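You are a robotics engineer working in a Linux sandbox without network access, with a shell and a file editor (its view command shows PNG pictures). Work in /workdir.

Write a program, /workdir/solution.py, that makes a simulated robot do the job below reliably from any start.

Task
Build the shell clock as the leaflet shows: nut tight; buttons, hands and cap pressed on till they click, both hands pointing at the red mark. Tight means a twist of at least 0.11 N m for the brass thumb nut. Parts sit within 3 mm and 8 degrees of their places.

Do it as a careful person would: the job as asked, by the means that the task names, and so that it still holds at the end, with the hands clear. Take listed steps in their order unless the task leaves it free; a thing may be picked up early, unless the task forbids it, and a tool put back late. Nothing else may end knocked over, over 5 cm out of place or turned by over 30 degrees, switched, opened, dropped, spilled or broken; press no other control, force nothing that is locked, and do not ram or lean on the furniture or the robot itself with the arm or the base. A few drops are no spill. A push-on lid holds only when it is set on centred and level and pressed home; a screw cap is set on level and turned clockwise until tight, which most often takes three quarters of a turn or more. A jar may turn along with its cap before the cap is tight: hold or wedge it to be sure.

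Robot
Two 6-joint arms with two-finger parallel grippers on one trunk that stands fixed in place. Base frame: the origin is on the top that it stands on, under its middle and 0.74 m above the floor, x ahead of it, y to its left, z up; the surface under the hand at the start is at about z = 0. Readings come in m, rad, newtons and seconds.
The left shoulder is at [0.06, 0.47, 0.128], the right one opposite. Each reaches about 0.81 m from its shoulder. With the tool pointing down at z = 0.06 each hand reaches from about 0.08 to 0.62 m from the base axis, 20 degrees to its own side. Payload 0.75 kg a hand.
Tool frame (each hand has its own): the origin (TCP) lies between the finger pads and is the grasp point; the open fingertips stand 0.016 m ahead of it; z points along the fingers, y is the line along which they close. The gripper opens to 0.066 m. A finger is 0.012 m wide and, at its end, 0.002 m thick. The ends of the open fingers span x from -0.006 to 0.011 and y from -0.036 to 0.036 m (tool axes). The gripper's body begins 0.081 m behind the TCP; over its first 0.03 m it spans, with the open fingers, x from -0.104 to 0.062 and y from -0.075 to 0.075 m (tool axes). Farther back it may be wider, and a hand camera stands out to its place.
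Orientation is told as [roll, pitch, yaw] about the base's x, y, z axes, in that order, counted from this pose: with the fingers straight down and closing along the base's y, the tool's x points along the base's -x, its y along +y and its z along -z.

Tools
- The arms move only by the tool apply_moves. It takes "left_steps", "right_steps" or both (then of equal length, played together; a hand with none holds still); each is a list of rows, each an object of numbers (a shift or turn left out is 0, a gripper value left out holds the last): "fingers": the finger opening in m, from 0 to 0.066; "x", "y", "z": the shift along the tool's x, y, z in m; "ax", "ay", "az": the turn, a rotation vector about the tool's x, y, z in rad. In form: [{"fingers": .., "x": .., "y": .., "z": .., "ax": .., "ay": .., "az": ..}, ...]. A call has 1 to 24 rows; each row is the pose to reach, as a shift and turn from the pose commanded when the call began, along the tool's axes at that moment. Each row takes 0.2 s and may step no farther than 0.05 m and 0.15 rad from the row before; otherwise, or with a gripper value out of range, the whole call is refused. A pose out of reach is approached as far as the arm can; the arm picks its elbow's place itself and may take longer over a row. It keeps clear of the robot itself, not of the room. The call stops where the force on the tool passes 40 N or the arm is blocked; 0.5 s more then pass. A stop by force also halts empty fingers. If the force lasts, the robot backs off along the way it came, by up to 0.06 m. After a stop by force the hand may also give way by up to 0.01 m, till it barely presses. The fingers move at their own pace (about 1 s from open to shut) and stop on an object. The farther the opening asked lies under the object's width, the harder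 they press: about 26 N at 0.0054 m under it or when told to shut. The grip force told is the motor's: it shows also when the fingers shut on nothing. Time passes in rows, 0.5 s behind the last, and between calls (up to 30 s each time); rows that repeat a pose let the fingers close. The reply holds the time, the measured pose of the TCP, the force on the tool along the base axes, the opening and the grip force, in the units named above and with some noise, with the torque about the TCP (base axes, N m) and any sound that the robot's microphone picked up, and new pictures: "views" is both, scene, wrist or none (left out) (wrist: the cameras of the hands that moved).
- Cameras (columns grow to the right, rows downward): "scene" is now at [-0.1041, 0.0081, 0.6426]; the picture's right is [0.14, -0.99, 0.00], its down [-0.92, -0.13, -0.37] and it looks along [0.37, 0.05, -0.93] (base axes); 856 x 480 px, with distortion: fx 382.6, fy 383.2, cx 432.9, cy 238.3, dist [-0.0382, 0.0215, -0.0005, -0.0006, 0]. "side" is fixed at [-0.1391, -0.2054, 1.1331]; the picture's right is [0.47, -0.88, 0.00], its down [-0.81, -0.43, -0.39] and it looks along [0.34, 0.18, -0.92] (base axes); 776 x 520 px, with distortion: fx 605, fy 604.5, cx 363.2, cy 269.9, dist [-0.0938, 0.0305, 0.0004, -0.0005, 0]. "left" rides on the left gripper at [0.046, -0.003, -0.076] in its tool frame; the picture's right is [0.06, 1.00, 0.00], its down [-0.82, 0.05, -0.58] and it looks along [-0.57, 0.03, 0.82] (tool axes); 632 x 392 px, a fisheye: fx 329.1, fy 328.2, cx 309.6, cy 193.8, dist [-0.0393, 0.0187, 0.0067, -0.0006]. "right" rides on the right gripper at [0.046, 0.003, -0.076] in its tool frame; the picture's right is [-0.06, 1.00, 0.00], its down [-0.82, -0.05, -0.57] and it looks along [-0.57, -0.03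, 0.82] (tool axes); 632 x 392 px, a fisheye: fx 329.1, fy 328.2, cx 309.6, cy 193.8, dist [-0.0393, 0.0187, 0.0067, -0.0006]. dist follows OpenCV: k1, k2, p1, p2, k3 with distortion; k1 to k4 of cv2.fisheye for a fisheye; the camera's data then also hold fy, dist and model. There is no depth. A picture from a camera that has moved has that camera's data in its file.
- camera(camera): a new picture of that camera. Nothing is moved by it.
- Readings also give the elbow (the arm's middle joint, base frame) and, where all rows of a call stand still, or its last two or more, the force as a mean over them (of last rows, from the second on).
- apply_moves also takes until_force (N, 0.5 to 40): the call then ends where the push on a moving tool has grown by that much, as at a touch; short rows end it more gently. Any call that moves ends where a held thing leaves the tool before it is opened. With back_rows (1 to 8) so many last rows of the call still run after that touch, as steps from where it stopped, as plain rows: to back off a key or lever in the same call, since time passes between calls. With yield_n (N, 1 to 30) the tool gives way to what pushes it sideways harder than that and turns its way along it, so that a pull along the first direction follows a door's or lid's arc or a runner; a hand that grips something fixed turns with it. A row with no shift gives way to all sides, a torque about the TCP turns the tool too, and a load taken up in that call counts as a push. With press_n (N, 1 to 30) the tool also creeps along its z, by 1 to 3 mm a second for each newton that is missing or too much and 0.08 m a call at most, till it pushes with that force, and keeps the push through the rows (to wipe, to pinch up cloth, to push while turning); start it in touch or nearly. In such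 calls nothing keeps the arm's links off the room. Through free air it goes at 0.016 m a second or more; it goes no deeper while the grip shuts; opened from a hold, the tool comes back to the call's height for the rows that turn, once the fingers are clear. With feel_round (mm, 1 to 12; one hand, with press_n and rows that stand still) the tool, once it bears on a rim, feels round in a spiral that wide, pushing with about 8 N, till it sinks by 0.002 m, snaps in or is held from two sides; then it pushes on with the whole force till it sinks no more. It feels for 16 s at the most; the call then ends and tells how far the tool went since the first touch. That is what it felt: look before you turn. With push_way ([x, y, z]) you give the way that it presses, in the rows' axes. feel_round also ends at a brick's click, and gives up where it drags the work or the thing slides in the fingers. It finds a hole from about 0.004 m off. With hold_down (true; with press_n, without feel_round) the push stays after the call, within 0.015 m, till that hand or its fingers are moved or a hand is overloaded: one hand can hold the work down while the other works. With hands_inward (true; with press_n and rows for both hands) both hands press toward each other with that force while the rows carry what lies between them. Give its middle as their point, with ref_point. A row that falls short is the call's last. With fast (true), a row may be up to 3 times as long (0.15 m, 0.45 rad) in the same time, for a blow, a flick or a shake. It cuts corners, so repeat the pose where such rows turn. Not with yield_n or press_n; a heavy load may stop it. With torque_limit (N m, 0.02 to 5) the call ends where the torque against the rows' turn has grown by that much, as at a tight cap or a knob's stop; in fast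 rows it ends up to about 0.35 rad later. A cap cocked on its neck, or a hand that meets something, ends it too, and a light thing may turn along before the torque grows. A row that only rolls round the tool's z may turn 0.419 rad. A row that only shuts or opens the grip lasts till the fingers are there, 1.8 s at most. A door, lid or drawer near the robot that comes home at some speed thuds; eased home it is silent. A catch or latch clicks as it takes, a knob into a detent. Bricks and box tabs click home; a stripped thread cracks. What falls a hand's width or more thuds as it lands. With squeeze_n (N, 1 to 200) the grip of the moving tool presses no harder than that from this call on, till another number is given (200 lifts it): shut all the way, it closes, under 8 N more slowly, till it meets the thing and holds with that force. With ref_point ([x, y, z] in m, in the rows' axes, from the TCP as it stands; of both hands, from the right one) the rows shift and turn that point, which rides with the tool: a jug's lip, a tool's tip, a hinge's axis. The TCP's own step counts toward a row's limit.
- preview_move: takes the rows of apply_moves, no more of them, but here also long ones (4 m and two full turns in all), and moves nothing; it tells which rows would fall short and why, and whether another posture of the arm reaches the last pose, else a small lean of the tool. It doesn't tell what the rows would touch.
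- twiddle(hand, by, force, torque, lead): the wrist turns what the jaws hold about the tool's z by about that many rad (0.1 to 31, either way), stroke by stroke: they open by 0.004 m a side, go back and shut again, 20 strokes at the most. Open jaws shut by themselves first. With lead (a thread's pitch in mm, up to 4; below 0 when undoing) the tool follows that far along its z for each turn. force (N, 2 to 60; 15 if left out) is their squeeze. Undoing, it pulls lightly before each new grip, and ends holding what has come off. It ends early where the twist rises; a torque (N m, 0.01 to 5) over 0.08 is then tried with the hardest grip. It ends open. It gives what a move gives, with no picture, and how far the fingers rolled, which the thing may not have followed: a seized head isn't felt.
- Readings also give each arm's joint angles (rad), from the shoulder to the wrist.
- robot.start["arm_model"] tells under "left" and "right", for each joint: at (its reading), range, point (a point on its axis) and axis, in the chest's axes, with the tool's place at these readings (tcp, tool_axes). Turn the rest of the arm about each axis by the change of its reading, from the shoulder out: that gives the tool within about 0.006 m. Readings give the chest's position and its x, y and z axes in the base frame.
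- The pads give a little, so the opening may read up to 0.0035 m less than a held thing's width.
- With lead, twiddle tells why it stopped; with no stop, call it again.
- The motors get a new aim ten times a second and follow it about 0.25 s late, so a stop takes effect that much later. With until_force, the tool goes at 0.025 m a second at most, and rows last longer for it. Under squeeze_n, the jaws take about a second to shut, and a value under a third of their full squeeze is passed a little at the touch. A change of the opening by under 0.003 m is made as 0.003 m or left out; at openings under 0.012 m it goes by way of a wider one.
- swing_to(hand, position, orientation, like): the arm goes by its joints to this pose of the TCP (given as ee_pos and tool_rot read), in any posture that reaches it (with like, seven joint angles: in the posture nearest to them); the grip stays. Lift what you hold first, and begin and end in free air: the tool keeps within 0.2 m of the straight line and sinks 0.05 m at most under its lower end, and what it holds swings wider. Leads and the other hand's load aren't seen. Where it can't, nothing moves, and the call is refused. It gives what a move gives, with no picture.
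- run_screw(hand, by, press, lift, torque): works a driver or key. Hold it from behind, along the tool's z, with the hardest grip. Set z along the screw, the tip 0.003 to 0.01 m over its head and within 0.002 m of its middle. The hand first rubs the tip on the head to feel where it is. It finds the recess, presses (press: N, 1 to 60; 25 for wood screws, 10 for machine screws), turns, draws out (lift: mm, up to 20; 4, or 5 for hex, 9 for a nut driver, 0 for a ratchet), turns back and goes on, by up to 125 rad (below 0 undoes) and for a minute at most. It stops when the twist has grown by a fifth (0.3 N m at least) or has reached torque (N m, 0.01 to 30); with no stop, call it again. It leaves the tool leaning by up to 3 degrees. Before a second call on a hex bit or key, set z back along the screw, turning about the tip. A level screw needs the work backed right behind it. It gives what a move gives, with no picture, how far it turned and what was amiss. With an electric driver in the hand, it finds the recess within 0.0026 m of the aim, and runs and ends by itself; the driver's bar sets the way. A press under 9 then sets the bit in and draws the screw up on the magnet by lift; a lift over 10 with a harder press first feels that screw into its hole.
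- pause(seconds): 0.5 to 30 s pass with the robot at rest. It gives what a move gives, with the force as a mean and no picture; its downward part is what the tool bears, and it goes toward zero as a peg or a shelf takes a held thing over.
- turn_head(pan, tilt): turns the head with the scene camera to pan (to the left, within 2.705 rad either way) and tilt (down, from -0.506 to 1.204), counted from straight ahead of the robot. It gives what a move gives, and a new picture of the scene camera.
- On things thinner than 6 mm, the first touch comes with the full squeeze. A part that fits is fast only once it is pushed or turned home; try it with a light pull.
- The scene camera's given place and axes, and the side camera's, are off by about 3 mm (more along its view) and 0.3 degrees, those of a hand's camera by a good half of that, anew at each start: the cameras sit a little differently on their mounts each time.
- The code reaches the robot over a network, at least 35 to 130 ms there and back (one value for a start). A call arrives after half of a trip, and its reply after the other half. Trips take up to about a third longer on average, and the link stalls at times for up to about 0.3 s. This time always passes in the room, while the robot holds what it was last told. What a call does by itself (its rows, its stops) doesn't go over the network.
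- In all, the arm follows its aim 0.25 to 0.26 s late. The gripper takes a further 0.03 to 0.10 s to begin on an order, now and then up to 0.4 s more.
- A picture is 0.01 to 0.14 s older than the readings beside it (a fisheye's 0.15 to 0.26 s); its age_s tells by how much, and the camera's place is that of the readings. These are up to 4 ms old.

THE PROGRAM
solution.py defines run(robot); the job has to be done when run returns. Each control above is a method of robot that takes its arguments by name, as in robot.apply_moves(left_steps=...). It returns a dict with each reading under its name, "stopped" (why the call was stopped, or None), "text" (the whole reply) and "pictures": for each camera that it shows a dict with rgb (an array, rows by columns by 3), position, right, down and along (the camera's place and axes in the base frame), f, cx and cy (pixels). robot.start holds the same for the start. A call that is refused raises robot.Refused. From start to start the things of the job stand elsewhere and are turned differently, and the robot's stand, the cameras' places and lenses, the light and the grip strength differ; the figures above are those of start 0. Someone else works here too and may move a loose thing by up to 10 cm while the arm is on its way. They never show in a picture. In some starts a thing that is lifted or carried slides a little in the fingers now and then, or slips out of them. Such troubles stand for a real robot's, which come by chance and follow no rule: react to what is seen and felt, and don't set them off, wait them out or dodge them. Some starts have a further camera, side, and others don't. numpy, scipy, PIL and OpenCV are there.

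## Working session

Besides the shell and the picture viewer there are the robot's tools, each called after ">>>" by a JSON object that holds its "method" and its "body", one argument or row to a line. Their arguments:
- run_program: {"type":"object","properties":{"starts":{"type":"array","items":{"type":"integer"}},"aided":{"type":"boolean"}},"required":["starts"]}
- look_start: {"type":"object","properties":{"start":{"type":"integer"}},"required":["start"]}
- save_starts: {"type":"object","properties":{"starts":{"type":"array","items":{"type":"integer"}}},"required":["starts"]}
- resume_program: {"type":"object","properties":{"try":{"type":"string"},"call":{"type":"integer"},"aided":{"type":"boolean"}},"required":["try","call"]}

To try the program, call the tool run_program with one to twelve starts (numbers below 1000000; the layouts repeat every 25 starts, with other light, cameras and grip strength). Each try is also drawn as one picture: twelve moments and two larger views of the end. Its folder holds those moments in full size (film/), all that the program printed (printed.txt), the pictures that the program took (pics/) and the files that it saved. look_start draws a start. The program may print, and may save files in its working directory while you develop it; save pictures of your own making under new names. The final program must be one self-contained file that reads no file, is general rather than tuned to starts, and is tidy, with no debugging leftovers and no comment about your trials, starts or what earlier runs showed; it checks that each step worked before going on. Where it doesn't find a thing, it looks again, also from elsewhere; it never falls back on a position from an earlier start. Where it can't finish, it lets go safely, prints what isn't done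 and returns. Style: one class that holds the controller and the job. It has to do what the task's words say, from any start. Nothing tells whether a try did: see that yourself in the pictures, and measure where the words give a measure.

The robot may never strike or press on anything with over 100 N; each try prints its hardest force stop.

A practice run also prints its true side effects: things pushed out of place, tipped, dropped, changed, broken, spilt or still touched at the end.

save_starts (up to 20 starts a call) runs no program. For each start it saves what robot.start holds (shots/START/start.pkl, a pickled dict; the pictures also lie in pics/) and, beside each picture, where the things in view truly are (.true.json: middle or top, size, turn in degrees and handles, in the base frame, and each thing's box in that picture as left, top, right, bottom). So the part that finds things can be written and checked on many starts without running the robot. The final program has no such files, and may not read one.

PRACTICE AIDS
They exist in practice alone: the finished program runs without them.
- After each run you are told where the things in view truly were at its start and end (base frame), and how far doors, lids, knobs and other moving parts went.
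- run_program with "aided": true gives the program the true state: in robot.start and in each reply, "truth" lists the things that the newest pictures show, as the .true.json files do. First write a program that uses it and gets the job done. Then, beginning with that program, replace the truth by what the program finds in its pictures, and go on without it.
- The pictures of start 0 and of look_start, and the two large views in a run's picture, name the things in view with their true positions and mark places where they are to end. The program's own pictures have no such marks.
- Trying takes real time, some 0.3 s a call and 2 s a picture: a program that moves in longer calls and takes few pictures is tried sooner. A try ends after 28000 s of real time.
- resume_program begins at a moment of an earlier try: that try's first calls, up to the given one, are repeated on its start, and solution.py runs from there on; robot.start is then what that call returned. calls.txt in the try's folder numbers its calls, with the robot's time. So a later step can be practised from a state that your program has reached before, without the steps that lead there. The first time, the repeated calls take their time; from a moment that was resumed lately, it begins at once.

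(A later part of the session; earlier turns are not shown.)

```bash
cd /workdir; cat src/f_plan.py
```

```text
    def sight_thing(self, view, thing, shift):
        """Fit a loose part in a hand's picture, within about so much of where it is thought to be.

        A leaning part is given a level pose about its middle, whose x lies along the lean.
        """
        part, place = KINDS[thing.kind], thing.pose[:2, 3]
        at_edge = abs(beyond(self.mat, place)) < max(part.radius, part.blade) + 0.008
        crowded = any(norm(other.pose[:2, 3] - place) < other.radius + part.radius
                      for other in self.things if other is not thing)
        floors = {MAT_TOP: partial(beyond, self.mat), 0.0: lambda at: part.radius - beyond(self.mat, at)}
        if thing.on_face:
            floors = {FACE_TOP: lambda at: 0}
        else:
            floors = {floor + stand: off for floor, off in floors.items() for stand in (0, part.stand)
                      if at_edge or off(place) < 0}
        pose = fit_loose(view, thing.kind, thing.pose, floors, at_edge or crowded or thing.on_face, shift)
        if pose is None or not self.looks_right(view, thing.kind, pose):
            return False
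        thing.lean = slant_of(pose) * (slant_of(pose) > 0.14)
        way = pose[:3, 0] if part.blade else pose[:3, 2] if thing.lean else thing.pose[:3, 0]
        middle = frame((0, 0, part.wall / 2))
        thing.pose = level(*(pose @ middle)[:3, 3], heading_of(way)) @ inv(middle)
        return True

    def looks_right(self, view, kind, pose):
        """Whether a button's shell has the colour of its kind rather than another's."""
        grey = self.grey_in(view)
        if kind not in BUTTONS or grey is None:
            return True
        misses = {other: look_of(view, other, pose, grey)[0] for other in BUTTONS}
        return misses[kind] < min(misses.values()) + 5

    def sight_held(self, arm, view):
        """Fit the held part in its hand's picture; False if it is gone."""
        held = arm.held
        if not self.holds(arm):
            return False
        axes = np.kron(np.eye(2), held.gripped[:3, :3].T)
        for slip in (1, 4):
            spread = spread_of(0.0012 * slip, 0.001, 0.0012 * slip, 0.01, 0.015 * slip ** 2, 0.01)
            spread = axes @ spread @ axes.T + spread_of([0] * 5, 0.04 * slip)
            found = fit(view, partial(part_outline, held.kind), inv(arm.mount) @ held.gripped, spread)
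            if found.score > 0.6:
                held.pose = arm.mount @ found.pose
                held.gripped = held.gripped if slip == 1 else held.pose
                return True
        return False

    def sight_both(self, arm):
        """Find the held part and the face in one picture."""
        view = self.view_of(arm)
        if not self.sight_held(arm, view):
            return False
        part, pose = KINDS[arm.held.kind], inv(arm.mount) @ arm.held.pose
        rims = [circle_edge(0, 0, z, part.radius, 24)[:, :3] for z in (0, part.wall)]
        view = without(view, apply(pose, np.vstack(rims + [[0, 0, part.height]])))
        if part.blade:
            view = without(view, apply(pose, [(x, y, 0) for x in (0, part.blade) for y in (-0.005, 0.005)]))
        return self.sight_face(arm, view)

    def look_at(self, arm, place, turn=0.0):
        """A hand camera's view of a place from well above."""
        way = place[:2] - arm.shoulder[:2]
        place = arm.shoulder[:2] + way * min(1, 0.5 / norm(way))
        pose = level(*place, 0.16, heading_of(way) + turn) @ DOWN
        return self.view_of(arm) if self.travel(arm, pose, FULL_OPENING) else None

    def study_face(self, arm):
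        """Learn an arm's joint offsets from two views of the face."""
        views = (self.look_at(arm, self.state[12:14], turn) for turn in (-0.5, 0.5))
        arm.studied = all(view is not None and self.sight_face(arm, view) for view in views)

    # ------------------------------------------------------------ planning

    def support(self, place):
        """The height of what a thing at this place rests on."""
        if norm(place[:2] - self.state[12:14]) < FACE_RADIUS:
            return FACE_TOP
        return MAT_TOP if beyond(self.mat, place) < 0 else 0.0

    def seat(self, step):
        """The pose in which a step's part is to end."""
        kind, hour = step
        return self.face() @ level(*(peg_place(hour) if hour else (0, 0)), KINDS[kind].seat)

    def posts(self):
        return [MAST] + [(*arm.shoulder[:2], 0.098, 0.25) for arm in self.arms]

    def obstacles(self, but=None):
        """The robot's own posts and everything that stands on the table or the face, as upright cylinders."""
        cylinders = self.posts() + [(*self.state[12:14], 0.003, FACE_TOP + SPINDLE_HEIGHT)]
        for step in STEPS:
            if step in self.placed:
                cylinders += cylinders_of(step[0], self.seat(step))
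            elif step[1]:
                cylinders.append((*self.seat(step)[:2, 3], PEG_RADIUS, FACE_TOP + PEG_HEIGHT))
        for thing in self.things:
            if thing is not but:
                cylinders += cylinders_of(thing.kind, thing.pose)
        return np.array(cylinders)

    def stretch(self, arm, pose):
        return norm(apply(pose, (0, 0, -arm.hand_length)) - arm.shoulder)

    def leaflet_gap(self, pose, opening):
        if self.leaflet is None:
            return np.inf
        x, y, z = apply(pose, gripper_points(opening)).T
        ahead = (self.mat[1, 0] + LEAFLET_GAP + LEAFLET_LEAN * z - x) / np.hypot(1, LEAFLET_LEAN)
        return np.max([ahead, np.abs(y - self.leaflet) - LEAFLET_WIDTH / 2, z - 0.29], 0).min()

    def clearance(self, pose, opening, cylinders):
        """How far the gripper stays from everything, where just over a floor counts as far."""
        points = apply(pose, gripper_points(opening))
        gaps = norm(points[:, None, :2] - cylinders[:, :2], axis=2) - cylinders[:, 2]
        gaps = [np.maximum(gaps, 3 * (points[:, None, 2] - cylinders[:, 3])).min()]
        for aside, top in ((-np.inf, 0), (beyond(self.mat, points), MAT_TOP),
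                           (norm(points[:, :2] - self.state[12:14], axis=1) - FACE_RADIUS, FACE_TOP)):
            gaps.append(np.maximum(aside, 0.012 + 3 * (points[:, 2] - top)).min())
        return min(*gaps, self.leaflet_gap(pose, opening) - 0.005)

    def stance(self, arm, pose, hold, turn, cylinders, opening, rise):
        """The tool's pose for a hold on a part that is turned so about its axis, with its cost, or None."""
        tool = pose @ frame(turn=(0, 0, np.radians(turn))) @ hold
        stretch = self.stretch(arm, raised(tool, rise))
        if stretch > arm.length - 0.014:
            return None
        gap = self.clearance(tool, opening, cylinders)
        angles = self.solve(arm, tool) if gap > -0.003 else None
        if angles is None or abs(angles[5]) > 2.9:
            return None
        cost = (300 * max(0, 0.008 - gap) + 0.1 * abs(angles[5]) + abs(angles[3])
                + 20 * max(0, stretch - arm.length + 0.03)
                + sum(norm(failed[:3, 3] - tool[:3, 3]) < 0.015 and norm(failed[:3, :3] - tool[:3, :3]) < 0.6
                      for failed in self.failures))
        return SimpleNamespace(cost=cost, arm=arm, tool=tool, turn=turn)

    def carry(self, arm, thing, start, goal, rise, tilts):
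        """The cheapest way for an arm to bring a thing from one pose to another, or None."""
        part, cylinders, best = KINDS[thing.kind], self.obstacles(but=thing), None
        turns = NARROW_TURNS if part.blade or (thing.lean and start is thing.pose) else ALL_TURNS
        tips = part.tips if start[2, 3] > self.support(start[:2, 3]) + 0.004 else max(part.tips, 0.0005)
        for tilt in tilts:
            if best is not None and best.cost < 3 * abs(tilt):
                continue
            hold = grasp(thing.kind, tilt, tips)
            takes = [self.stance(arm, start, hold, turn, cylinders, wide_for(thing.kind), LOOK) for turn in turns]
            if not any(takes):
                continue
            puts = [self.stance(arm, goal, hold, turn, cylinders, wide_for(thing.kind), rise) for turn in turns]
            for take, put in zip(takes, puts) if part.blade else [(cheapest(takes), cheapest(puts))]:
                if take and put:
                    cost = take.cost + put.cost + 3 * abs(tilt) + (turns is NARROW_TURNS) * abs(np.sin(np.radians(take.turn)))
                    best = cheapest([best, SimpleNamespace(cost=cost, arm=arm, thing=thing, tool=take.tool,
                                                           hold=inv(start) @ take.tool, spot=None)])
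        return best

    def free_spots(self, thing):
        """Level poses at which a thing could be left for the other hand, the likeliest first."""
        part, cylinders = KINDS[thing.kind], self.obstacles(but=thing)
        cylinders = np.vstack([cylinders, (*self.state[12:14], FACE_RADIUS + 0.005, FACE_TOP), (0, 0, 0.09, 0)])
        spots = []
        for x, y, heading in product(np.arange(0.04, self.mat[1, 0] - 0.04, 0.02), np.arange(-0.3, 0.31, 0.02),
                                     np.arange(8) * np.pi / 4 if part.blade else [0]):
            pose = level(x, y, self.support(np.array([x, y])), heading)
            body = np.array(cylinders_of(thing.kind, pose))
            gaps = norm(body[:, None, :2] - cylinders[:, :2], axis=2) - body[:, None, 2] - cylinders[:, 2]
            edge = beyond(self.mat, body) * np.sign(beyond(self.mat, body[0])) - body[:, 2]
            if gaps.min() > 0.015 and edge.min() > 0.012:
                spots.append(pose)
        return sorted(spots, key=lambda pose: max(norm(pose[:2, 3] - arm.shoulder[:2]) for arm in self.arms) - 5 * pose[2, 3])

    def plan(self, step, things, arms):
        """Which of the things to take next, with which of the arms and how; spot tells where it is left on the way."""
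        goal, entry = self.seat(step), self.entry(step) + 0.01
        for tilts in (EASY_TILTS, np.r_[EASY_TILTS, HARD_TILTS]):
            last_tilts = [0] if step[0] == 'nut' else tilts
            routes = [self.carry(arm, thing, thing.pose, goal, entry, last_tilts)
                      for arm in arms for thing in things if not thing.lean]
            for thing in things if not any(route and route.cost < 4 for route in routes) else []:
                for spot in self.free_spots(thing)[:36:4]:
                    last = cheapest(self.carry(arm, thing, spot, goal, entry, last_tilts) for arm in self.arms)
                    first = last and cheapest(self.carry(arm, thing, thing.pose, spot, 0.02, tilts) for arm in arms)
                    if first:
                        first.spot, first.cost = spot, first.cost + last.cost + 2
                        routes.append(first)
            if any(routes):
                return min(filter(None, routes), key=lambda route: route.cost + route.thing.doubt)
        return None
```

```bash
cd /workdir; cat src/g_job.py; cat dev/wrap.py; cat dev/sm.py
```

```text
    # ------------------------------------------------------------ picking and putting down

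    def inspect(self, route):
        """Look at a thing from just above; False if it is not what or where it was thought to be."""
        arm, thing = route.arm, route.thing
        if not (self.travel(arm, raised(route.tool, LOOK), wide_for(thing.kind))
                and self.align(arm, raised(route.tool, LOOK), 0.004)):
            self.failures.append(route.tool)
            return False
        if self.sight_thing(self.view_of(arm), thing, 0.004):
            return True
        self.mistakes.append((thing.kind, thing.place))
        self.failures.append(route.tool)
        return False

    def reach_down(self, arm, goal):
        """Bring the open fingers down around something; False if they do not get there."""
        if not self.align(arm, raised(goal, 0.003), 0.001, 3):
            return False
        self.sink(arm, goal, 0.0005)
        return norm(self.miss_of(arm, goal)) < 0.004

    def close_on(self, arm, kind, pose):
        """Grip a part that is at this pose; False, with the fingers open again, if they find none."""
        gripped = inv(self.tool(arm)) @ pose
        gripped[1, 3] = 0
        self.grip(arm, 0)
        arm.held = SimpleNamespace(kind=kind, gripped=gripped, pose=gripped)
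        if not self.holds(arm):
            self.let_go(arm, LOOK)
        return arm.held is not None

    def pick(self, route):
        """Look once more at a thing from close by, grip it and lift it."""
        arm, thing, before = route.arm, route.thing, route.thing.pose
        if not (self.travel(arm, raised(route.tool, 0.03)) and self.align(arm, raised(route.tool, 0.009), 0.0015)
                and self.sight_thing(self.view_of(arm), thing, 0.0015)):
            return False
        if not KINDS[thing.kind].blade:
            thing.pose[:3, :3] = before[:3, :3]
        if not (self.reach_down(arm, thing.pose @ route.hold) and self.close_on(arm, thing.kind, thing.pose)):
            return False
        self.rise(arm, 0.03)
        self.things = [other for other in self.things if other is not thing]
        return self.holds(arm)

    def holds(self, arm):
        return abs(self.opening(arm) - 2 * KINDS[arm.held.kind].radius + 0.0015) < 0.0045

    def stance_for_held(self, arm, goal, rise):
        held, cylinders = arm.held, self.obstacles()
        return cheapest(self.stance(arm, goal, inv(held.pose), turn, cylinders, wide_for(held.kind), rise)
                        for turn in ([0] if KINDS[held.kind].blade else ALL_TURNS))

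    def let_go(self, arm, height):
        """Open the fingers a little and lift them clear."""
        self.grip(arm, self.opening(arm) + 0.009)
        arm.held = None
        self.rise(arm, height)

    def set_down(self, arm, spot):
        """Leave the held part at a free spot."""
        stance = self.stance_for_held(arm, spot, 0.02)
        if stance is None or not self.travel(arm, raised(stance.tool, 0.02)):
            return False
        self.align(arm, raised(stance.tool, 0.006), 0.002)
        self.sink(arm, stance.tool, 0)
        self.let_go(arm, 0.03)
        return True

    def put_away(self, arm):
        """Leave the held part somewhere free, or open the fingers if it has gone from them."""
        if self.holds(arm):
            self.rise(arm, 0.05)
            any(self.set_down(arm, spot) for spot in self.free_spots(arm.held)[:60] if self.holds(arm))
        if arm.held:
            self.let_go(arm, LOOK)

    # ------------------------------------------------------------ mounting

    def entry(self, step):
        """How high over its seat a part has to be to clear its peg or the spindle."""
        kind, hour = step
        return PEG_HEIGHT if hour else SPINDLE_HEIGHT - KINDS[kind].seat

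    def goal_for(self, arm, step, turn):
        """The tool's pose at which the held part, turned so about its axis, is on its seat."""
        return self.seat(step) @ frame(turn=(0, 0, np.radians(turn))) @ inv(arm.held.pose)

    def is_near(self, arm, step, stance):
        """Whether a stance still suits, after the face or the held part may have moved."""
        return norm(twist(inv(stance.tool) @ self.goal_for(arm, step, stance.turn)) * (1, 1, 1, 0.1, 0.1, 0.1)) < 0.012

    def mount(self, arm, step):
        """Put the held part on its peg or on the spindle and let it go there."""
        for _ in range(3):
            stance = self.stance_for_held(arm, self.seat(step), self.entry(step) + 0.01)
            if stance is None:
                return False
            over = self.overhead(arm, inverse(arm, raised(stance.tool, self.entry(step) + 0.01)))
            if not self.travel(arm, forward(arm, over)[0]) or not self.sight_both(arm):
                return False
            goal = self.insert(arm, step, stance)
            if goal is not None:
                self.finish(arm, step, goal)
                return True
            if self.is_near(arm, step, stance):
                break
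        return False

    def insert(self, arm, step, stance):
        """Feel for the peg with light touches; the tool's pose at the seat once the hole has taken it, or None."""
        ledge = KINDS[step[0]].ledge - KINDS[step[0]].seat
        hover = self.entry(step) + 0.005
        run_up = max(RUN_UP, hover - ledge)
        if not (self.is_near(arm, step, stance)
                and self.align(arm, raised(self.goal_for(arm, step, stance.turn), hover), 0.0007)):
            return None
        misses, self.sounds = [], ''
        while len(misses) < 12 and self.sight_both(arm) and self.is_near(arm, step, stance):
            goal = self.goal_for(arm, step, stance.turn)
            aim = frame((*likeliest_hole(misses), 0)) @ goal
            if not self.descend(arm, raised(aim, ledge - 0.0005), run_up):
                return None
            short = self.miss_of(arm, aim)[2] - ledge + 0.0005
            sunk = self.sink(arm, aim, ledge - 0.0028)
            miss = self.miss_of(arm, goal)
            if sunk and norm(miss[:2]) < 0.005:
                return aim
            misses.append(miss[:2])
            self.learn_lag(arm, raised(aim, miss[2] - short), 0.6)
            self.rise(arm, max(0.01, ledge + run_up - miss[2]))
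        return None

    def finish(self, arm, step, goal):
        """Bring a part that is on its peg down, push it home or start its thread, and let it go."""
        loose = KINDS[step[0]].stand > 0
        self.sink(arm, goal, 0.002 if loose else 0.0007, TOUCH + 3)
        if step[0] == 'nut':
            self.screw(arm, goal, self.stroke_left(arm), 5)
        elif not loose:
            self.push_home(arm, goal, (8, 13, 18))
        self.let_go(arm, max(LOOK, self.entry(step) + 0.015 - self.miss_of(arm, goal)[2]))
        self.placed.append(step)
        self.disturb_face(0.002)

    def clicked(self):
        return self.sounds.rfind('snap') > self.sounds.rfind('pop')

    def push_home(self, arm, goal, forces):
        """Push down harder and harder till the part clicks, then ease off."""
        for force in forces:
            if self.clicked() or not self.move(arm, self.line(arm, goal, [0] * 3, force)):
                break
        self.move(arm, self.line(arm, goal, [0] * 2, 5))

    def locate(self, arm, step):
        """The step from its seat at which a hand's picture shows a part; None if it is not on its peg."""
        view = self.view_of(arm)
        if not self.sight_face(arm, view):
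            return None
        kind, seat, grey = step[0], self.seat(step), self.grey_in(view)
        turn = wrap(look_of(view, kind, seat, grey)[1]) if KINDS[kind].blade and grey is not None else 0
        fits = [fit(view, partial(part_outline, kind), inv(view.pose) @ seat @ level(0, 0, height, turn),
                    spread_of(0.0007, 0.0007, 0.002, 0.03, 0.03, 0.06))
                for height in np.arange(0, KINDS[kind].ledge - KINDS[kind].seat + 0.002, 0.005)]
        best = max(fits, key=lambda found: found.merit)
        offset = twist(inv(seat) @ view.pose @ best.pose) if best.score > 0.5 else None
        return offset if offset is not None and norm(offset[:2]) < 0.004 else None

    def visit(self, step):
        """Bring a hand over a part that is on the face; its arm, or None."""
        kind, cylinders = step[0], self.obstacles()
        for tilt in [0] if kind == 'nut' else np.r_[EASY_TILTS, HARD_TILTS]:
            stance = cheapest(self.stance(arm, self.seat(step), grasp(kind, tilt, KINDS[kind].tips), turn,
                                          cylinders, wide_for(kind), LOOK)
                              for arm in self.arms for turn in (NARROW_TURNS if KINDS[kind].blade else ALL_TURNS))
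            if stance is not None:
                self.failures.append(stance.tool)
                return stance.arm if self.travel(stance.arm, raised(stance.tool, LOOK), wide_for(kind)) else None
        self.shift_face()
        return None

    def fasten(self, arm, step):
        """Check a part that was let go on its peg, and press or screw it home if need be; True once it is."""
        part, offset = KINDS[step[0]], self.locate(arm, step)
        if step[0] == 'nut' and offset is not None:
            return self.tighten(arm, step)
        if part.stand and offset is not None and offset[2] < 0.003:
            return True
        if offset is not None and not self.clicked():
            self.press_top(arm, step, offset[2])
        if not self.clicked():
            return False
        return not part.blade or (offset is not None and abs(offset[5]) < 0.08)

    def press_top(self, arm, step, height):
        """Press with the fingertips on a part that is so high over its seat."""
        part, tool = KINDS[step[0]], self.tool(arm)
        self.grip(arm, 2 * part.hole + 0.002 if part.hole else 0)
        goal = frame(apply(self.seat(step), (0, 0, part.height)) - apply(tool, PAD)) @ tool
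        if self.align(arm, raised(goal, max(height, 0) + 0.008), 0.001):
            self.sink(arm, goal, -0.003)
            if not part.stand:
                self.push_home(arm, goal, (12, 20, 27, 33))
        self.rise(arm, LOOK)

    # ------------------------------------------------------------ the nut

    def stroke_left(self, arm):
        """How far the wrist can still turn clockwise."""
        return STROKE - np.sign(arm.axes[0, 2]) * self.true_angles(arm)[5]

    def twist_on(self, arm):
        return self.readings[arm.name + '_wrist_torque'][2]

    def screw(self, arm, goal, angle, force, **options):
        """Turn the tool clockwise about the spindle, at its present height and pushing down."""
        angles, aims = self.true_angles(arm), []
        axis = frame(self.face()[:3, 3])
        done = wrap(heading_of(goal[:3, 0]) - heading_of(self.tool(arm)[:3, 0]))
        start = raised(goal, self.tool(arm)[2, 3] - goal[2, 3])
        for turn in np.linspace(0, angle, 2 + int(abs(angle) / 0.13))[1:]:
            found = inverse(arm, axis @ frame(turn=(0, 0, -done - turn)) @ inv(axis) @ start, angles)
            angles = angles if found is None else found
            aims.append(self.aim_for(arm, angles, force))
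        return self.move(arm, aims + aims[-1:], **options)

    def regrip_nut(self, arm, step):
        """Turn the wrist back and grip the nut just above the sand dollar; the tool's pose there, or None."""
        def goal():
            place = self.seat(step)[:3, 3]
            return level(*place, heading_of(place - arm.shoulder) + STROKE) @ grasp('nut', 0, 0.0035)

        angles = self.solve(arm, raised(goal(), 0.025))
        if (angles is not None and self.move(arm, [self.aim_for(arm, angles)] * 3, wide_for('nut'))
                and self.sight_face(arm, self.view_of(arm)) and self.reach_down(arm, goal())
                and self.close_on(arm, 'nut', self.seat(step))):
            return goal()
        return None

    def tighten(self, arm, step):
        """Run the nut down stroke by stroke, then pull it tight; True once it has borne the twist on its seat."""
        for _ in range(14):
            goal = self.regrip_nut(arm, step)
            if goal is None:
                return False
            tight = False
            if self.screw(arm, goal, self.stroke_left(arm) - 0.5, 3, torque_limit=0.08):
                arm.frictions.append(self.twist_on(arm))
            else:
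                tight = self.pull_tight(arm, goal)
            self.let_go(arm, 0.025)
            self.disturb_face(0.002)
            if tight:
                offset = self.locate(arm, step)
                return offset is not None and offset[2] < 0.003
        return False

    def pull_tight(self, arm, goal):
        """Turn on in small steps, pushing the face onto the mat, till the twist is high enough twice running."""
        friction, twists = np.median(arm.frictions + [0.1]), [0, 0]
        while min(twists[-2:]) < NUT_TWIST:
            if self.stroke_left(arm) < 0 or len(twists) > 40 or not self.holds(arm):
                return False
            self.screw(arm, goal, 0.05, 9)
            twists.append(self.twist_on(arm) - friction)
        return True

    # ------------------------------------------------------------ moving the face

    def face_spots(self):
        """Places on the mat where the face would cover nothing: near its first place if it has left that."""
        here = self.state[12:14]
        cylinders = np.array([MAST] + [body for thing in self.things if not thing.on_face
                                       for body in cylinders_of(thing.kind, thing.pose)])
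        places = self.home + 0.01 * np.array(list(product(range(-15, 16), repeat=2)))
        gaps = (norm(places[:, None] - cylinders[:, :2], axis=2) - cylinders[:, 2]).min(1) - FACE_RADIUS
        moves = norm(places - here, axis=1)
        costs = norm(places - self.home, axis=1) if norm(here - self.home) > 0.03 else -moves
        costs += 5 * np.maximum(0, 0.02 - gaps)
        good = (gaps > 0) & (moves > 0.025) & (beyond(self.mat, places) < -0.1)
        return places[good][costs[good].argsort()]

    def shift_face(self):
        """Lift the face by its spindle to another place, for what it may hide or keep out of reach."""
        stack = max([0.019] + [KINDS[kind].seat + KINDS[kind].height for kind, hour in self.placed if not hour])
        cylinders, posts = self.obstacles(), np.array(self.posts())
        for place, tilt in product(self.face_spots()[:40:5], EASY_TILTS):
            shift, hold = np.r_[place - self.state[12:14], 0], grasp('cap', tilt, 0.0015)
            start = raised(self.face(), stack)
            stance = cheapest(self.stance(arm, start, hold, turn, cylinders, 0.024, 0.04)
                              for arm, turn in product(self.arms, ALL_TURNS)
                              if self.stance(arm, frame(shift) @ start, hold, turn, posts, 0.024, 0.04))
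            if stance is not None:
                return self.carry_face(stance.arm, inv(self.face()) @ stance.tool, shift)
        return False

    def carry_face(self, arm, hold, shift):
        if not (self.travel(arm, raised(self.face() @ hold, 0.04), 0.024) and self.sight_face(arm, self.view_of(arm))):
            return False
        start = self.face() @ hold
        self.align(arm, raised(start, 0.01), 0.0015)
        self.sink(arm, start, 0.001)
        self.grip(arm, 0)
        if self.opening(arm) < 0.001:
            self.let_go(arm, 0.05)
            return False
        self.rise(arm, 0.028)
        shares = np.linspace(0, 1, 3 + int(norm(shift) / 0.01))
        self.move(arm, [self.line(arm, frame(shift * share) @ start, [0.028])[0] for share in shares])
        self.sink(arm, frame(shift) @ start, -0.001)
        self.grip(arm, 0.024)
        self.rise(arm, 0.05)
        self.state[12:14] += shift[:2]
        self.disturb_face(0.005)
        return self.sight_face(arm, self.view_of(arm))

    # ------------------------------------------------------------ the job

    def covered(self, thing):
        return any(np.hypot(x - self.state[12], y - self.state[13]) < FACE_RADIUS + radius and top < FACE_TOP
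                   for x, y, radius, top in cylinders_of(thing.kind, thing.pose))

    def fetch(self, step):
        """Bring a step's part onto its peg, or one leg of the way; the arm once the part is on, or None."""
        things = [thing for thing in self.things if thing.kind == step[0] and not self.covered(thing)]
        route = self.plan(step, things, self.arms)
        if route is None:
            self.shift_face()
            return None
        if not self.inspect(route):
            return None
        route = self.plan(step, [route.thing], [route.arm]) or route
        arm = route.arm
        if not self.pick(route):
            self.failures.append(route.tool)
        elif route.spot is not None:
            self.set_down(arm, route.spot)
        elif self.mount(arm, step):
            return arm
        else:
            self.failures.append(self.tool(arm))
        if arm.held:
            self.put_away(arm)
        return None

    def try_step(self, step):
        """One go at a step; True once its part is on and fast."""
        if not self.survey():
            return False
        for arm in self.arms:
            if not arm.studied:
                self.study_face(arm)
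                if not self.survey():
                    return False
        if step not in self.placed:
            arm = self.fetch(step)
        else:
            arm = self.visit(step)
            if arm is not None and not self.clicked() and self.locate(arm, step) is None:
                self.placed.remove(step)
                return False
        return arm is not None and self.fasten(arm, step)

    def build(self):
        for arm in self.arms:
            self.anchor(arm)
        self.call('turn_head', pan=0.0, tilt=1.15)
        steps = list(STEPS)
        while steps and any(self.try_step(steps[0]) for _ in range(10)):
            steps.pop(0)
        for arm in self.arms:
            self.park(arm)
        for kind, hour in steps:
            print('Not done:', kind, f'at {hour}' if hour else '')


def run(robot):
    ClockBuilder(robot).build()
"""Development wrapper: logs, overlays, state snapshots, replay."""
import sys,os,time,pickle,json,copy,traceback,functools
sys.path.insert(0,'/workdir/dev')
import clock
from clock import *
import ov
np.set_printoptions(precision=1,suppress=True,linewidth=220,floatmode='fixed')
KEYS={'time','chest position','chest axes','head pan, tilt'}|{h+k for h in ('left_','right_') for k in ('ee_pos','tool_rot','contact_force','wrist_torque','opening','finger_force','joint angles','elbow','mean force')}
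def extra(o): return [l for l in o['text'].split('\n') if l.split(':')[0] not in KEYS and 'joints allow' not in l and l!='taken' and 'stops so far' not in l]
def strip(o):
    o=dict(o)
    if o.get('pictures'): o['pictures']={k:{**p,'rgb':cv2.imencode('.png',p['rgb'])[1]} for k,p in o['pictures'].items()}
    return o
def unstrip(o):
    o=dict(o)
    if o.get('pictures'): o['pictures']={k:{**p,'rgb':cv2.imdecode(p['rgb'],1)} for k,p in o['pictures'].items()}
    return o
real_fit=clock.fit; real_loose=clock.fit_loose
class Dev(ClockBuilder):
    out='.'; quiet=False
    def __init__(s,robot,snap=None):
        s.f=open(s.out+'/log.txt','w'); s.n=0; s.nf=0; s.depth=0; s.stack=[]; s.rec=open(s.out+'/rec.pkl','wb'); os.makedirs(s.out+'/ov',exist_ok=True); os.makedirs(s.out+'/snap',exist_ok=True)
        pickle.dump(strip(robot.start),s.rec)
        clock.fit=s.fit; clock.fit_loose=s.fit_loose
        if snap is None: super().__init__(robot)
        else:
            s.__dict__.update(pickle.load(open(snap,'rb'))); s.robot=robot; s.readings.update(robot.start)
    def snap(s,tag):
        d={k:v for k,v in s.__dict__.items() if k not in('f','rec','robot','depth','stack')}
        d['readings']={k:v for k,v in d['readings'].items() if k!='pictures'}
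        pickle.dump(d,open('%s/snap/%04d_%s.pkl'%(s.out,s.n,tag.replace(' ','_')),'wb'))
    def pr(s,*a): print('%4d'%s.n+' '*s.depth,*a,file=s.f,flush=True)
    def call(s,control,**k):
        o=super().call(control,**k); s.n+=1
        pickle.dump((control,k,strip(o)),s.rec); s.rec.flush()
        ex=extra(o) if control not in('camera','turn_head') else []
        if ex: s.pr('TEXT',str(ex)[:400])
        return o
    def fit_loose(s,view,kind,place,floors,leaning,shift):
        s.quiet=True; s.seen=[]; pose=real_loose(view,kind,place,floors,leaning,shift); s.quiet=False
        f=max(s.seen,key=lambda f:f.merit)
        if f.score: f.step=twist(inv(place)@(view.pose@f.pose if pose is None else pose))
        s.fit(view,partial(part_outline,kind),inv(view.pose)@place,None,f); return pose
    def fit(s,view,outline,expected,spread,f=None):
        f=f or real_fit(view,outline,expected,spread); s.nf+=not s.quiet
        tag=s.stack[-1] if s.stack else ''
        if s.quiet: s.seen.append(f); return f
        if f.score: s.pr('fit',s.nf,tag,'%.2f n%d'%(f.score,f.count),f.step*1000)
        else: s.pr('fit',s.nf,tag,'nothing')
        try:
            im,px=ov.draw(view,outline,expected,(0,0,255),S=2)
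            if f.score: im,px=ov.draw(view,outline,f.pose,(0,255,0),im,S=2)
            if tag not in('sight_face',) and len(px): im=ov.crop(im,px,S=2,m=20,size=320)
            cv2.putText(im,'%d %.2f'%(s.nf,f.score),(3,im.shape[0]-6),0,.6,(255,255,0),2)
            cv2.imwrite('%s/ov/%04d_%s.jpg'%(s.out,s.nf,tag),im)
        except Exception as e: s.pr('overlay',e)
        return f
    def truth(s,name): return [t for t in s.readings.get('truth') or [] if name in t['name']]
    def st(s,arm):
        r=s.readings; return 'tip %s F %s T %.2f op %.1f/%.0f'%(apply(s.tool(arm),PAD)*1000,np.array(r[arm.name+'_contact_force']),r[arm.name+'_wrist_torque'][2],s.opening(arm)*1000,r[arm.name+'_finger_force'])
    def move(s,arm,aims,fingers=None,**k):
        r=super().move(arm,aims,fingers,**k)
        if s.stack and s.stack[-1] not in('align','travel','rise') and 'align' not in s.stack:
            s.pr(s.stack[-1],s.st(arm) if not arm.held else 'held-seat %s F %s T %.2f J7 %.2f op %.1f'%(s._miss(arm)[:3],np.array(s.readings[arm.name+'_contact_force']),s.twist_on(arm),s.read_angles(arm)[5],s.opening(arm)*1000),k or '')
        return r
    def align(s,arm,pose,*a,**k):
        n=s.n; s.stack.append('align'); m=super().align(arm,pose,*a,**k); s.stack.pop()
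        s.pr('align x%d'%(s.n-n),m,s.miss_of(arm,pose)*1000,'lag',arm.lag*1000); return m
    def plan(s,step,*a):
        t=time.process_time(); r=super().plan(step,*a)
        s.pr('PLAN' if len(a[1])>1 else 'replan',step,'t=%.0f'%s.readings['time'],r and '%s cost %.1f at %s turn %d tilt %.0f spot %s'%(r.arm.name,r.cost,r.thing.pose[:3,3]*1000,np.degrees(heading_of(-r.tool[:3,0])),np.degrees(slant_of(r.hold@DOWN)),None if r.spot is None else r.spot[:3,3]*1000),'cpu %.1f'%(time.process_time()-t))
        return r
    def survey(s):
        r=super().survey(); s.pr('survey',r,'face',s.state[12:]*1000,' '.join('%s:%.1f'%((t.kind or '?')[:3],t.doubt) for t in s.things)); return r
    def try_step(s,step):
        s.snap(step[0]+str(step[1] or '')); r=super().try_step(step); s.pr('STEP',step,r); return r
    def say_truth(s,word):
        for t in s.truth(word): s.pr('NOTE truth',t['name'],np.array(t['centre'])*1000,t['yaw'],'tilt',t['tilt'],t.get('foot_top_z'))
def traced(name):
    def m(s,*a,**k):
        s.stack.append(name)
        if name in('mount','finish','pull_tight','fasten'): s.snap(name)
        try: r=getattr(ClockBuilder,name)(s,*a,**k)
        finally: s.stack.pop()
        if name in('locate','inspect','pick') and not s._step[1]: s.say_truth(s._step[0].split()[0] if 'hand' in s._step[0] else s._step[0].split()[-1])
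        if name in SAY: s.pr(name,'->',getattr(r,'name',r) if not isinstance(r,np.ndarray) else 'pose' if r.ndim>1 else r*1000)
        if name=='sight_face' and r:
            arm=a[0]; s.pr('  off',s.state[arm.offsets]*1000,'face',s.state[12:]*1000,*(['held-seat',getattr(s,'_miss')(arm)] if arm.held and hasattr(s,'_step') else []))
        return r
    setattr(Dev,name,m)
SAY=('pick','mount','set_down','tighten','press_top','locate','fasten','pull_tight','visit','regrip_nut','insert','sink','inspect','shift_face')
for n in SAY+('push_home','descend','sight_face','sight_thing','sight_held','calibrate_mount','travel','rise','finish','screw'):
    if hasattr(ClockBuilder,n): traced(n)
def _miss(s,arm):
    h=inv(s.seat(s._step))@s.tool(arm)@arm.held.pose; return np.r_[h[:3,3],h[:2,2],heading_of(h[:3,0])]*1000
Dev._miss=_miss
_ts=Dev.try_step
def _try(s,step): s._step=step; return _ts(s,step)
Dev.try_step=_try
def guarded(d,f):
    try: f()
    except Exception: traceback.print_exc(); d.pr(traceback.format_exc())
    print('done',len(d.placed),'calls',d.n,'t',d.readings['time'],'cpu',round(time.process_time()))
"""python sm.py run [from to]: compact story of a run"""
import sys,re
lo,hi=(int(sys.argv[2]),int(sys.argv[3])) if len(sys.argv)>3 else (0,1e9)
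out=''
for l in open(f'/workdir/runs/{sys.argv[1]}/log.txt'):
    w=l.split()
    if not w or not w[0].isdigit(): out+=l; continue
    if not lo<=int(w[0])<=hi: continue
    t=re.sub(r'\s+',' ',l[5:]).strip().replace('[ ','[')
    if w[1]=='PLAN': out+='\n%s %s'%(w[0],re.sub(r' cpu.*| spot None| turn \d+','',t[5:]))
    elif w[1]=='descend' and 'held-seat' in t: out+=' '+re.search(r'\[.*?\]',t).group()+'F'+re.search(r'F \[[^\]]* (\S+)\]',t).group(1)
    elif w[1]=='TEXT': out+=' <'+('snap' if 'snap' in t else 'pop' if 'pop' in t else t[7:60])+'>'
    elif w[1]=='locate': out+=' loc'+t.split('->')[1].strip()
    elif '->' in w and w[1] not in('sink','regrip_nut') and (w[3]!='True' or w[1] not in('pick','mount','inspect','fasten')): out+=' %s@%s=%s'%(w[1],w[0],w[3][0])
    elif w[1]=='replan' and 'spot None' not in t: out+=' replan'+t.split('tilt')[-1].split('cpu')[0]
    elif w[1]=='STEP': out+=' => '+w[-1]
    elif w[1] in('tw','NOTE'): out+='\n  '+t
print(out)
```

```bash
cd /workdir; awk '$1>=236 && $1<=360' runs/018_start1/log.txt | cut -c1-170 | grep -v "fit \|  off" | head -130
```

```text
 236 sink tip [338.1  61.5  57.2] F [ 0.6 -0.3  2.6] T 0.00 op 36.0/0 
 237 sink tip [337.7  61.9  55.7] F [ 0.8 -0.6  2.1] T 0.01 op 36.0/0 
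 237 sink -> True
 238 regrip_nut tip [337.3  62.5  54.1] F [ 1.7 -1.2  6.4] T -0.01 op 24.0/27 
 238 regrip_nut -> pose
 240 screw held-seat [ 0.5 -0.3 -2.3] F [ 2.2 -2.7  9.3] T 0.10 J7 -2.21 op 22.4 {'torque_limit': 0.08}
 241 tighten held-seat [ 0.7  1.6 -4.2] F [ 1.2 -1.2  6.3] T 0.07 J7 -2.21 op 31.2 
 244 regrip_nut tip [335.4  64.0  66.3] F [ 3.5 -4.7 -0.7] T 0.00 op 36.4/0 
 246 align x1 True [ 0.5 -0.9 -0.4] lag [-0.4  9.9 15.0 -1.7 -5.5 -0.6]
 247 sink tip [337.8  61.2  57.3] F [-0.5 -1.7  2.0] T 0.04 op 36.4/0 
 248 sink tip [337.6  61.5  56.2] F [ 1.3 -2.7  2.2] T 0.00 op 36.4/0 
 248 sink -> True
 249 regrip_nut tip [337.4  61.7  54.3] F [ 2.2 -4.1  5.8] T 0.00 op 23.6/27 
 249 regrip_nut -> pose
 250 TEXT ['stopped in row 3 (left hand): the torque grew by the amount asked; the commanded pose is now the measured one']
 250 screw held-seat [-0.1  0.1 -3.0] F [-1.8  1.3 -0.6] T -0.14 J7 2.49 op 22.4 {'torque_limit': 0.08}
 251 screw held-seat [-0.2  0.0 -3.2] F [ 4.2 -4.8  6.3] T 0.12 J7 2.45 op 22.4 
 252 screw held-seat [-0.1  0.1 -3.2] F [ 1.6 -3.8  4.9] T 0.18 J7 2.42 op 22.4 
 253 screw held-seat [-0.1  0.1 -3.2] F [ 1.6 -2.7  6.2] T 0.10 J7 2.39 op 22.4 
 254 screw held-seat [-0.1  0.1 -3.3] F [ 1.4 -2.4  5.5] T 0.12 J7 2.36 op 22.4 
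 255 screw held-seat [-0.1  0.1 -3.3] F [ 2.2 -3.7  6.4] T 0.11 J7 2.33 op 22.4 
 256 screw held-seat [ 0.1  0.1 -3.2] F [ 1.7 -3.1  6.4] T 0.10 J7 2.30 op 22.4 
 257 screw held-seat [ 0.1  0.0 -3.2] F [ 2.3 -3.2  7.1] T 0.09 J7 2.27 op 22.4 
 258 screw held-seat [ 0.1  0.0 -3.2] F [ 2.0 -2.8  7.9] T 0.10 J7 2.24 op 22.4 
 259 screw held-seat [ 0.1  0.0 -3.1] F [ 2.4 -2.2  6.8] T 0.10 J7 2.20 op 22.4 
 260 screw held-seat [ 0.2  0.1 -3.1] F [ 1.8 -3.9  4.6] T 0.08 J7 2.18 op 22.4 
 261 screw held-seat [ 0.1  0.1 -3.1] F [-1.0  1.0  1.1] T 0.13 J7 2.15 op 22.4 
 262 screw held-seat [ 0.1  0.1 -3.1] F [-2.4  1.2  2.1] T 0.16 J7 2.12 op 22.4 
 263 screw held-seat [ 0.0  0.1 -3.2] F [-2.7  2.9  0.6] T 0.17 J7 2.10 op 22.4 
 264 screw held-seat [-0.1  0.3 -2.9] F [ 2.4 -2.6  5.4] T 0.10 J7 2.07 op 22.4 
 265 screw held-seat [-0.2  0.4 -3.0] F [-3.2  2.9  2.8] T 0.12 J7 2.04 op 22.4 
 266 screw held-seat [-0.2  0.3 -3.0] F [ 0.4 -0.7  5.4] T 0.13 J7 2.01 op 22.4 
 267 screw held-seat [-0.2  0.2 -3.0] F [ 2.0 -3.7  5.7] T 0.10 J7 1.98 op 22.4 
 268 screw held-seat [-0.2  0.3 -3.0] F [ 1.9 -3.1  6.2] T 0.12 J7 1.94 op 22.4 
 269 screw held-seat [-0.1  0.3 -3.0] F [ 2.3 -3.8  6.0] T 0.17 J7 1.91 op 22.4 
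 270 screw held-seat [-0.1  0.2 -3.0] F [ 2.4 -3.9  5.3] T 0.15 J7 1.88 op 22.4 
 271 screw held-seat [-0.4  0.6 -3.0] F [-2.0  1.4  0.1] T 0.15 J7 1.86 op 22.4 
 272 screw held-seat [-0.3  0.6 -3.0] F [-0.1  0.5  2.9] T 0.14 J7 1.83 op 22.4 
 273 screw held-seat [-0.3  0.6 -3.0] F [ 0.1 -0.8  3.8] T 0.09 J7 1.80 op 22.4 
 274 screw held-seat [-0.4  0.6 -3.0] F [-0.1 -0.4  4.2] T 0.14 J7 1.77 op 22.4 
 275 screw held-seat [-0.1  0.5 -3.3] F [ 0.2 -2.3  3.9] T 0.15 J7 1.74 op 22.4 
 276 screw held-seat [-0.2  0.4 -3.3] F [ 0.5 -0.5  4.5] T 0.15 J7 1.71 op 22.4 
 277 screw held-seat [-0.1  0.6 -3.3] F [-0.8  1.3  3.5] T 0.20 J7 1.69 op 22.4 
 278 screw held-seat [-0.1  0.5 -3.3] F [ 0.8 -1.3  3.2] T 0.17 J7 1.65 op 22.4 
 279 screw held-seat [-0.1  0.5 -3.3] F [ 0.2 -1.6  4.8] T 0.14 J7 1.63 op 22.4 
 280 screw held-seat [-0.2  0.5 -3.3] F [-1.9  2.9  1.4] T 0.15 J7 1.60 op 22.4 
 281 screw held-seat [-0.1  0.5 -3.3] F [ 0.1 -0.4  4.1] T 0.11 J7 1.57 op 22.4 
 282 screw held-seat [-0.1  0.5 -3.3] F [-0.2 -0.5  3.8] T 0.16 J7 1.54 op 22.4 
 283 screw held-seat [-0.3  0.6 -3.1] F [ 2.1 -3.3  5.4] T 0.16 J7 1.51 op 22.4 
 284 screw held-seat [-0.4  0.6 -3.1] F [-2.5  2.6  2.3] T 0.20 J7 1.49 op 22.4 
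 285 screw held-seat [-0.3  0.6 -3.1] F [ 1.0 -1.3  4.6] T 0.17 J7 1.46 op 22.4 
 286 screw held-seat [-0.3  0.6 -3.0] F [ 1.8 -3.5  3.8] T 0.12 J7 1.43 op 22.4 
 287 screw held-seat [-0.4  0.7 -3.0] F [-3.6  3.9  0.3] T 0.19 J7 1.40 op 22.4 
 288 screw held-seat [-0.3  0.7 -3.1] F [-1.0  0.3  3.9] T 0.13 J7 1.37 op 22.4 
 289 screw held-seat [-0.3  0.7 -3.2] F [ 0.0 -1.6  3.8] T 0.15 J7 1.34 op 22.4 
 289 pull_tight -> False
 290 tighten held-seat [-0.0 -0.1 -3.1] F [-0.3 -0.1  1.8] T 0.10 J7 1.34 op 31.2 
 292 regrip_nut tip [340.1  61.7  80.8] F [ 5.3 -7.8  1.1] T -0.09 op 36.4/0 
 296 align x3 True [-0.1 -0.8  1.3] lag [ -2.3  28.5  18.1   3.0  -3.8 -12.0]
 297 sink tip [337.4  61.8  59.2] F [ 0.6 -2.3  2.7] T 0.07 op 36.4/0 
 298 sink tip [337.2  61.7  57.6] F [-0.3 -0.5  3.0] T 0.05 op 36.4/0 
 299 sink tip [337.2  62.2  56.1] F [-0.2 -1.6  2.1] T 0.07 op 36.4/0 
 299 sink -> True
 300 regrip_nut tip [337.0  62.2  55.4] F [ 1.4 -2.0  6.8] T 0.11 op 23.2/27 
 300 regrip_nut -> pose
 301 TEXT ['stopped in row 2 (left hand): the torque grew by the amount asked; the commanded pose is now the measured one']
 301 screw held-seat [-0.4  0.3 -1.0] F [ 1.2 -0.7 -1.0] T -0.11 J7 2.73 op 23.6 {'torque_limit': 0.08}
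 302 screw held-seat [-0.4  0.1 -1.8] F [ 0.0 -1.2 12.1] T 0.22 J7 2.69 op 23.6 
 303 screw held-seat [-0.4  0.0 -2.3] F [-0.6 -0.4 11.6] T 0.19 J7 2.65 op 23.6 
 304 screw held-seat [-0.5  0.2 -3.0] F [ 0.3 -1.0 13.8] T 0.09 J7 2.61 op 24.0 
 305 screw held-seat [-0.5  0.2 -3.0] F [-1.0 -0.5 12.5] T 0.15 J7 2.57 op 24.0 
 306 screw held-seat [-0.6  0.2 -3.0] F [-0.7 -1.4 12.6] T 0.13 J7 2.54 op 24.0 
 307 screw held-seat [-0.5  0.1 -3.0] F [-0.1 -1.2 14.5] T 0.13 J7 2.50 op 24.0 
 308 screw held-seat [-0.5  0.2 -3.1] F [-2.9  2.7 12.0] T 0.22 J7 2.46 op 24.0 
 309 screw held-seat [-0.1 -0.1 -3.2] F [ 0.3 -0.8 13.5] T 0.19 J7 2.42 op 24.0 
 310 screw held-seat [-0.1 -0.2 -3.2] F [-0.2 -1.9 13.8] T 0.16 J7 2.38 op 24.0 
 311 screw held-seat [ 0.0 -0.2 -3.2] F [ 0.0 -0.6 14.3] T 0.19 J7 2.34 op 24.0 
 312 screw held-seat [ 0.0 -0.3 -3.2] F [ 0.9 -2.1 14.1] T 0.13 J7 2.31 op 24.0 
 313 screw held-seat [ 0.0 -0.3 -3.2] F [ 2.2 -1.6 15.2] T 0.17 J7 2.27 op 24.0 
 314 screw held-seat [-0.1 -0.1 -3.4] F [-2.0  2.9 11.7] T 0.20 J7 2.24 op 24.0 
 315 screw held-seat [-0.1 -0.1 -3.4] F [ 0.2 -1.2 14.3] T 0.19 J7 2.21 op 24.0 
 316 screw held-seat [-0.1 -0.2 -3.4] F [-1.6  0.4 12.0] T 0.21 J7 2.18 op 24.0 
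 317 screw held-seat [-0.0 -0.3 -3.4] F [ 1.6 -2.5 15.7] T 0.15 J7 2.14 op 24.0 
 318 screw held-seat [-0.1 -0.1 -3.4] F [-2.3  2.3 11.3] T 0.22 J7 2.11 op 24.0 
 319 screw held-seat [-0.1 -0.2 -3.4] F [-2.8  3.2 10.9] T 0.23 J7 2.08 op 24.0 
 320 screw held-seat [-0.4 -0.4 -3.3] F [ 0.5 -1.9 13.7] T 0.18 J7 2.04 op 24.0 
 321 screw held-seat [-0.5 -0.5 -3.3] F [-0.4 -0.6 13.8] T 0.16 J7 2.00 op 24.0 
 322 screw held-seat [-0.5 -0.5 -3.3] F [-0.2  0.1 12.1] T 0.20 J7 1.97 op 24.0 
 323 screw held-seat [-0.5 -0.5 -3.3] F [-0.4 -1.4 13.7] T 0.20 J7 1.93 op 24.0 
 324 screw held-seat [-0.4 -0.6 -3.3] F [ 0.0 -1.0 12.3] T 0.20 J7 1.90 op 24.0 
 325 screw held-seat [-0.5 -0.6 -3.4] F [-0.3  0.2 10.5] T 0.24 J7 1.86 op 24.0 
 326 screw held-seat [-0.5 -0.6 -3.3] F [ 0.2 -2.2 12.6] T 0.22 J7 1.83 op 24.0 
 327 screw held-seat [-0.2 -0.5 -3.4] F [-2.2  2.2 10.8] T 0.26 J7 1.78 op 24.0 
 328 screw held-seat [-0.2 -0.5 -3.4] F [-1.1  0.9 11.3] T 0.24 J7 1.75 op 24.0 
 329 screw held-seat [-0.2 -0.5 -3.4] F [ 0.6 -1.7 12.0] T 0.26 J7 1.72 op 24.0 
 330 screw held-seat [-0.4 -0.6 -3.4] F [ 1.7 -1.8 12.0] T 0.24 J7 1.69 op 24.0 
 331 screw held-seat [-0.4 -0.7 -3.5] F [ 0.8 -2.0 12.1] T 0.25 J7 1.65 op 24.0 
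 332 screw held-seat [-0.7 -0.8 -3.4] F [ 0.1 -2.3 11.8] T 0.20 J7 1.62 op 24.0 
 333 screw held-seat [-0.9 -0.9 -3.4] F [-1.5  0.5 11.6] T 0.27 J7 1.59 op 24.0 
 334 screw held-seat [-1.2 -1.0 -3.4] F [-3.2  2.5 11.7] T 0.27 J7 1.55 op 24.0 
 335 screw held-seat [-1.6 -1.1 -3.3] F [-2.6  1.6 11.6] T 0.25 J7 1.51 op 24.0 
 336 screw held-seat [-2.0 -1.2 -3.3] F [-2.7  1.8 11.5] T 0.18 J7 1.48 op 24.0 
 337 screw held-seat [-2.2 -1.3 -3.1] F [-3.3  1.9 11.2] T 0.24 J7 1.44 op 24.0 
 338 screw held-seat [-2.7 -1.3 -3.1] F [-2.6  0.0  9.9] T 0.21 J7 1.40 op 23.6 
 339 screw held-seat [-3.0 -1.5 -3.3] F [-3.1  1.7  9.4] T 0.19 J7 1.36 op 23.6 
 340 screw held-seat [-3.6 -1.3 -3.4] F [-2.6  1.7 11.2] T 0.01 J7 1.31 op 23.2 
 340 pull_tight -> False
 341 tighten held-seat [-3.2 -2.1 -5.1] F [-1.5 -0.4  8.1] T 0.08 J7 1.31 op 31.2 
 343 regrip_nut tip [335.7  64.4  67.6] F [ 3.3 -4.2 -0.8] T -0.08 op 36.0/0 
 345 align x1 True [ 0.3 -0.4  1.1] lag [ -2.3  28.5  18.1   3.0  -3.8 -12.0]
 346 sink tip [337.2  62.6  59.2] F [ 0.6 -0.9  2.4] T -0.01 op 36.0/0 
 347 sink tip [337.3  62.6  58.2] F [ 0.6 -1.3  2.8] T 0.08 op 36.0/0 
 348 sink tip [337.0  63.0  56.0] F [ 0.2 -0.8  2.8] T 0.03 op 36.0/0 
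 348 sink -> True
 349 regrip_nut tip [337.0  62.9  55.5] F [ 0.1 -1.4  5.4] T -0.07 op 22.4/27 
 349 regrip_nut -> pose
 350 TEXT ['stopped in row 3 (left hand): the torque grew by the amount asked; the commanded pose is now the measured one']
 350 screw held-seat [-0.1 -0.0 -0.9] F [ 0.5 -0.6  1.0] T -0.17 J7 2.71 op 22.4 {'torque_limit': 0.08}
 351 screw held-seat [-0.1 -0.1 -1.6] F [-2.3  2.1 10.8] T 0.32 J7 2.67 op 22.4 
 352 screw held-seat [-0.0 -0.2 -2.0] F [-0.3 -1.4 11.7] T 0.34 J7 2.64 op 22.8 
 352 pull_tight -> True
 353 tighten held-seat [-2.3 -0.3 -4.9] F [-2.2  2.1 11.4] T 0.11 J7 2.62 op 31.2 
 355 NOTE truth brass thumb nut [341.0  53.0  57.0] 76.0 tilt 0 [0.053, 0.061]
 355 locate -> [-0.1 -0.2  0.5  1.6 -1.7  0.0]
 355 tighten -> True
 355 fasten -> True
 355 STEP ('nut', None) True
 358 survey True face [336.4  63.2 -10.8] sta:0.9 sca:0.9 sca:0.6 sca:0.6 coc:0.6 coc:0.8 coc:0.8 coc:0.5 sea:1.2 sea:1.3 sea:1.5 sea:1.6 hou:2.1 min:1.4 cap:1.0 ?:inf ?:
 358 PLAN ('hour hand', None) t=698 left cost 0.4 at [132.3 -49.6   0.0] turn -134 tilt 0 spot None cpu 0.1
```

```bash
cd /workdir; for s in 14 20 0; do echo == $s; python dev/sm.py 018_start$s | grep -v "NOTE truth" | cut -c1-420; done
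```

```text
== 14

18 ('hour hand', None) t=32 right cost 0.3 at [182.2 -316.4 12.0] tilt 0 replan 0 spot [220.0 20.0 12.0]  pick@34=F => False
36 ('hour hand', None) t=73 right cost 4.1 at [169.2 -320.4 0.0] tilt 5 pick@42=F => False
45 ('hour hand', None) t=103 right cost 4.1 at [169.2 -320.4 0.0] tilt 5 replan 0 spot [240.0 -20.0 12.0]  pick@50=F => False
52 ('hour hand', None) t=123 right cost 5.1 at [169.2 -320.4 0.0] tilt 5 pick@58=F => False
== 20

18 ('hour hand', None) t=34 right cost 0.1 at [174.1 -332.6 12.0] tilt 0 [0.0 0.2 8.3]F3.0 insert@40=p <snap> loc[0.2 0.1 0.5 3.0 -10.6 -0.8] => True
50 ('minute hand', None) t=94 right cost 3.4 at [365.5 -300.3 12.0] tilt 0 [3.0 -2.2 16.9]F10.3 insert@71=N [0.0 -1.8 7.1]F2.0 insert@81=p loc[-1.0 0.5 -6.5 -22.3 -85.3 -1311.7] press_top@106=N fasten@106=F => False visit@109=r loc[-0.0 0.2 -7.5 -1.0 16.3 -778.5] loc[0.1 0.2 -7.7 -0.8 15.7 -770.2] press_top@124=N fasten@124=F => False visit@127=r loc[0.0 0.2 -7.5 -4.2 6.3 1361.4] loc[-0.1 0.2 -7.2 -10.0 3.2 -744.9] p
== 0

18 ('hour hand', None) t=34 right cost 0.6 at [62.3 -283.5 0.0] turn -7 tilt 0 replan 0 spot [320.0 -40.0 12.0]  set_down@38=T => False
40 ('hour hand', None) t=89 right cost 0.1 at [325.3 -38.3 12.0] tilt 0 insert@58=N [0.6 -1.1 11.0]F2.4 insert@70=N mount@70=F set_down@77=T => False
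79 ('hour hand', None) t=174 right cost 0.1 at [339.4 2.0 12.0] tilt 0 [0.3 0.3 11.5]F2.7 insert@102=p <snap> loc[0.1 0.2 0.7 5.9 -12.3 -3.7] => True
114 ('minute hand', None) t=241 right cost 0.6 at [274.9 -294.3 12.0] tilt 0 [-0.7 0.0 9.9]F2.6 insert@138=p <snap> loc[-0.4 0.0 2.3 -1.3 13.1 -6.4] => True
149 ('cap', None) t=308 right cost 0.1 at [200.6 -346.7 12.0] tilt 0 [-0.2 -0.3 12.0]F2.4 insert@173=p <snap> loc[0.3 0.1 1.3 10.0 -5.0 0.0] => True
```

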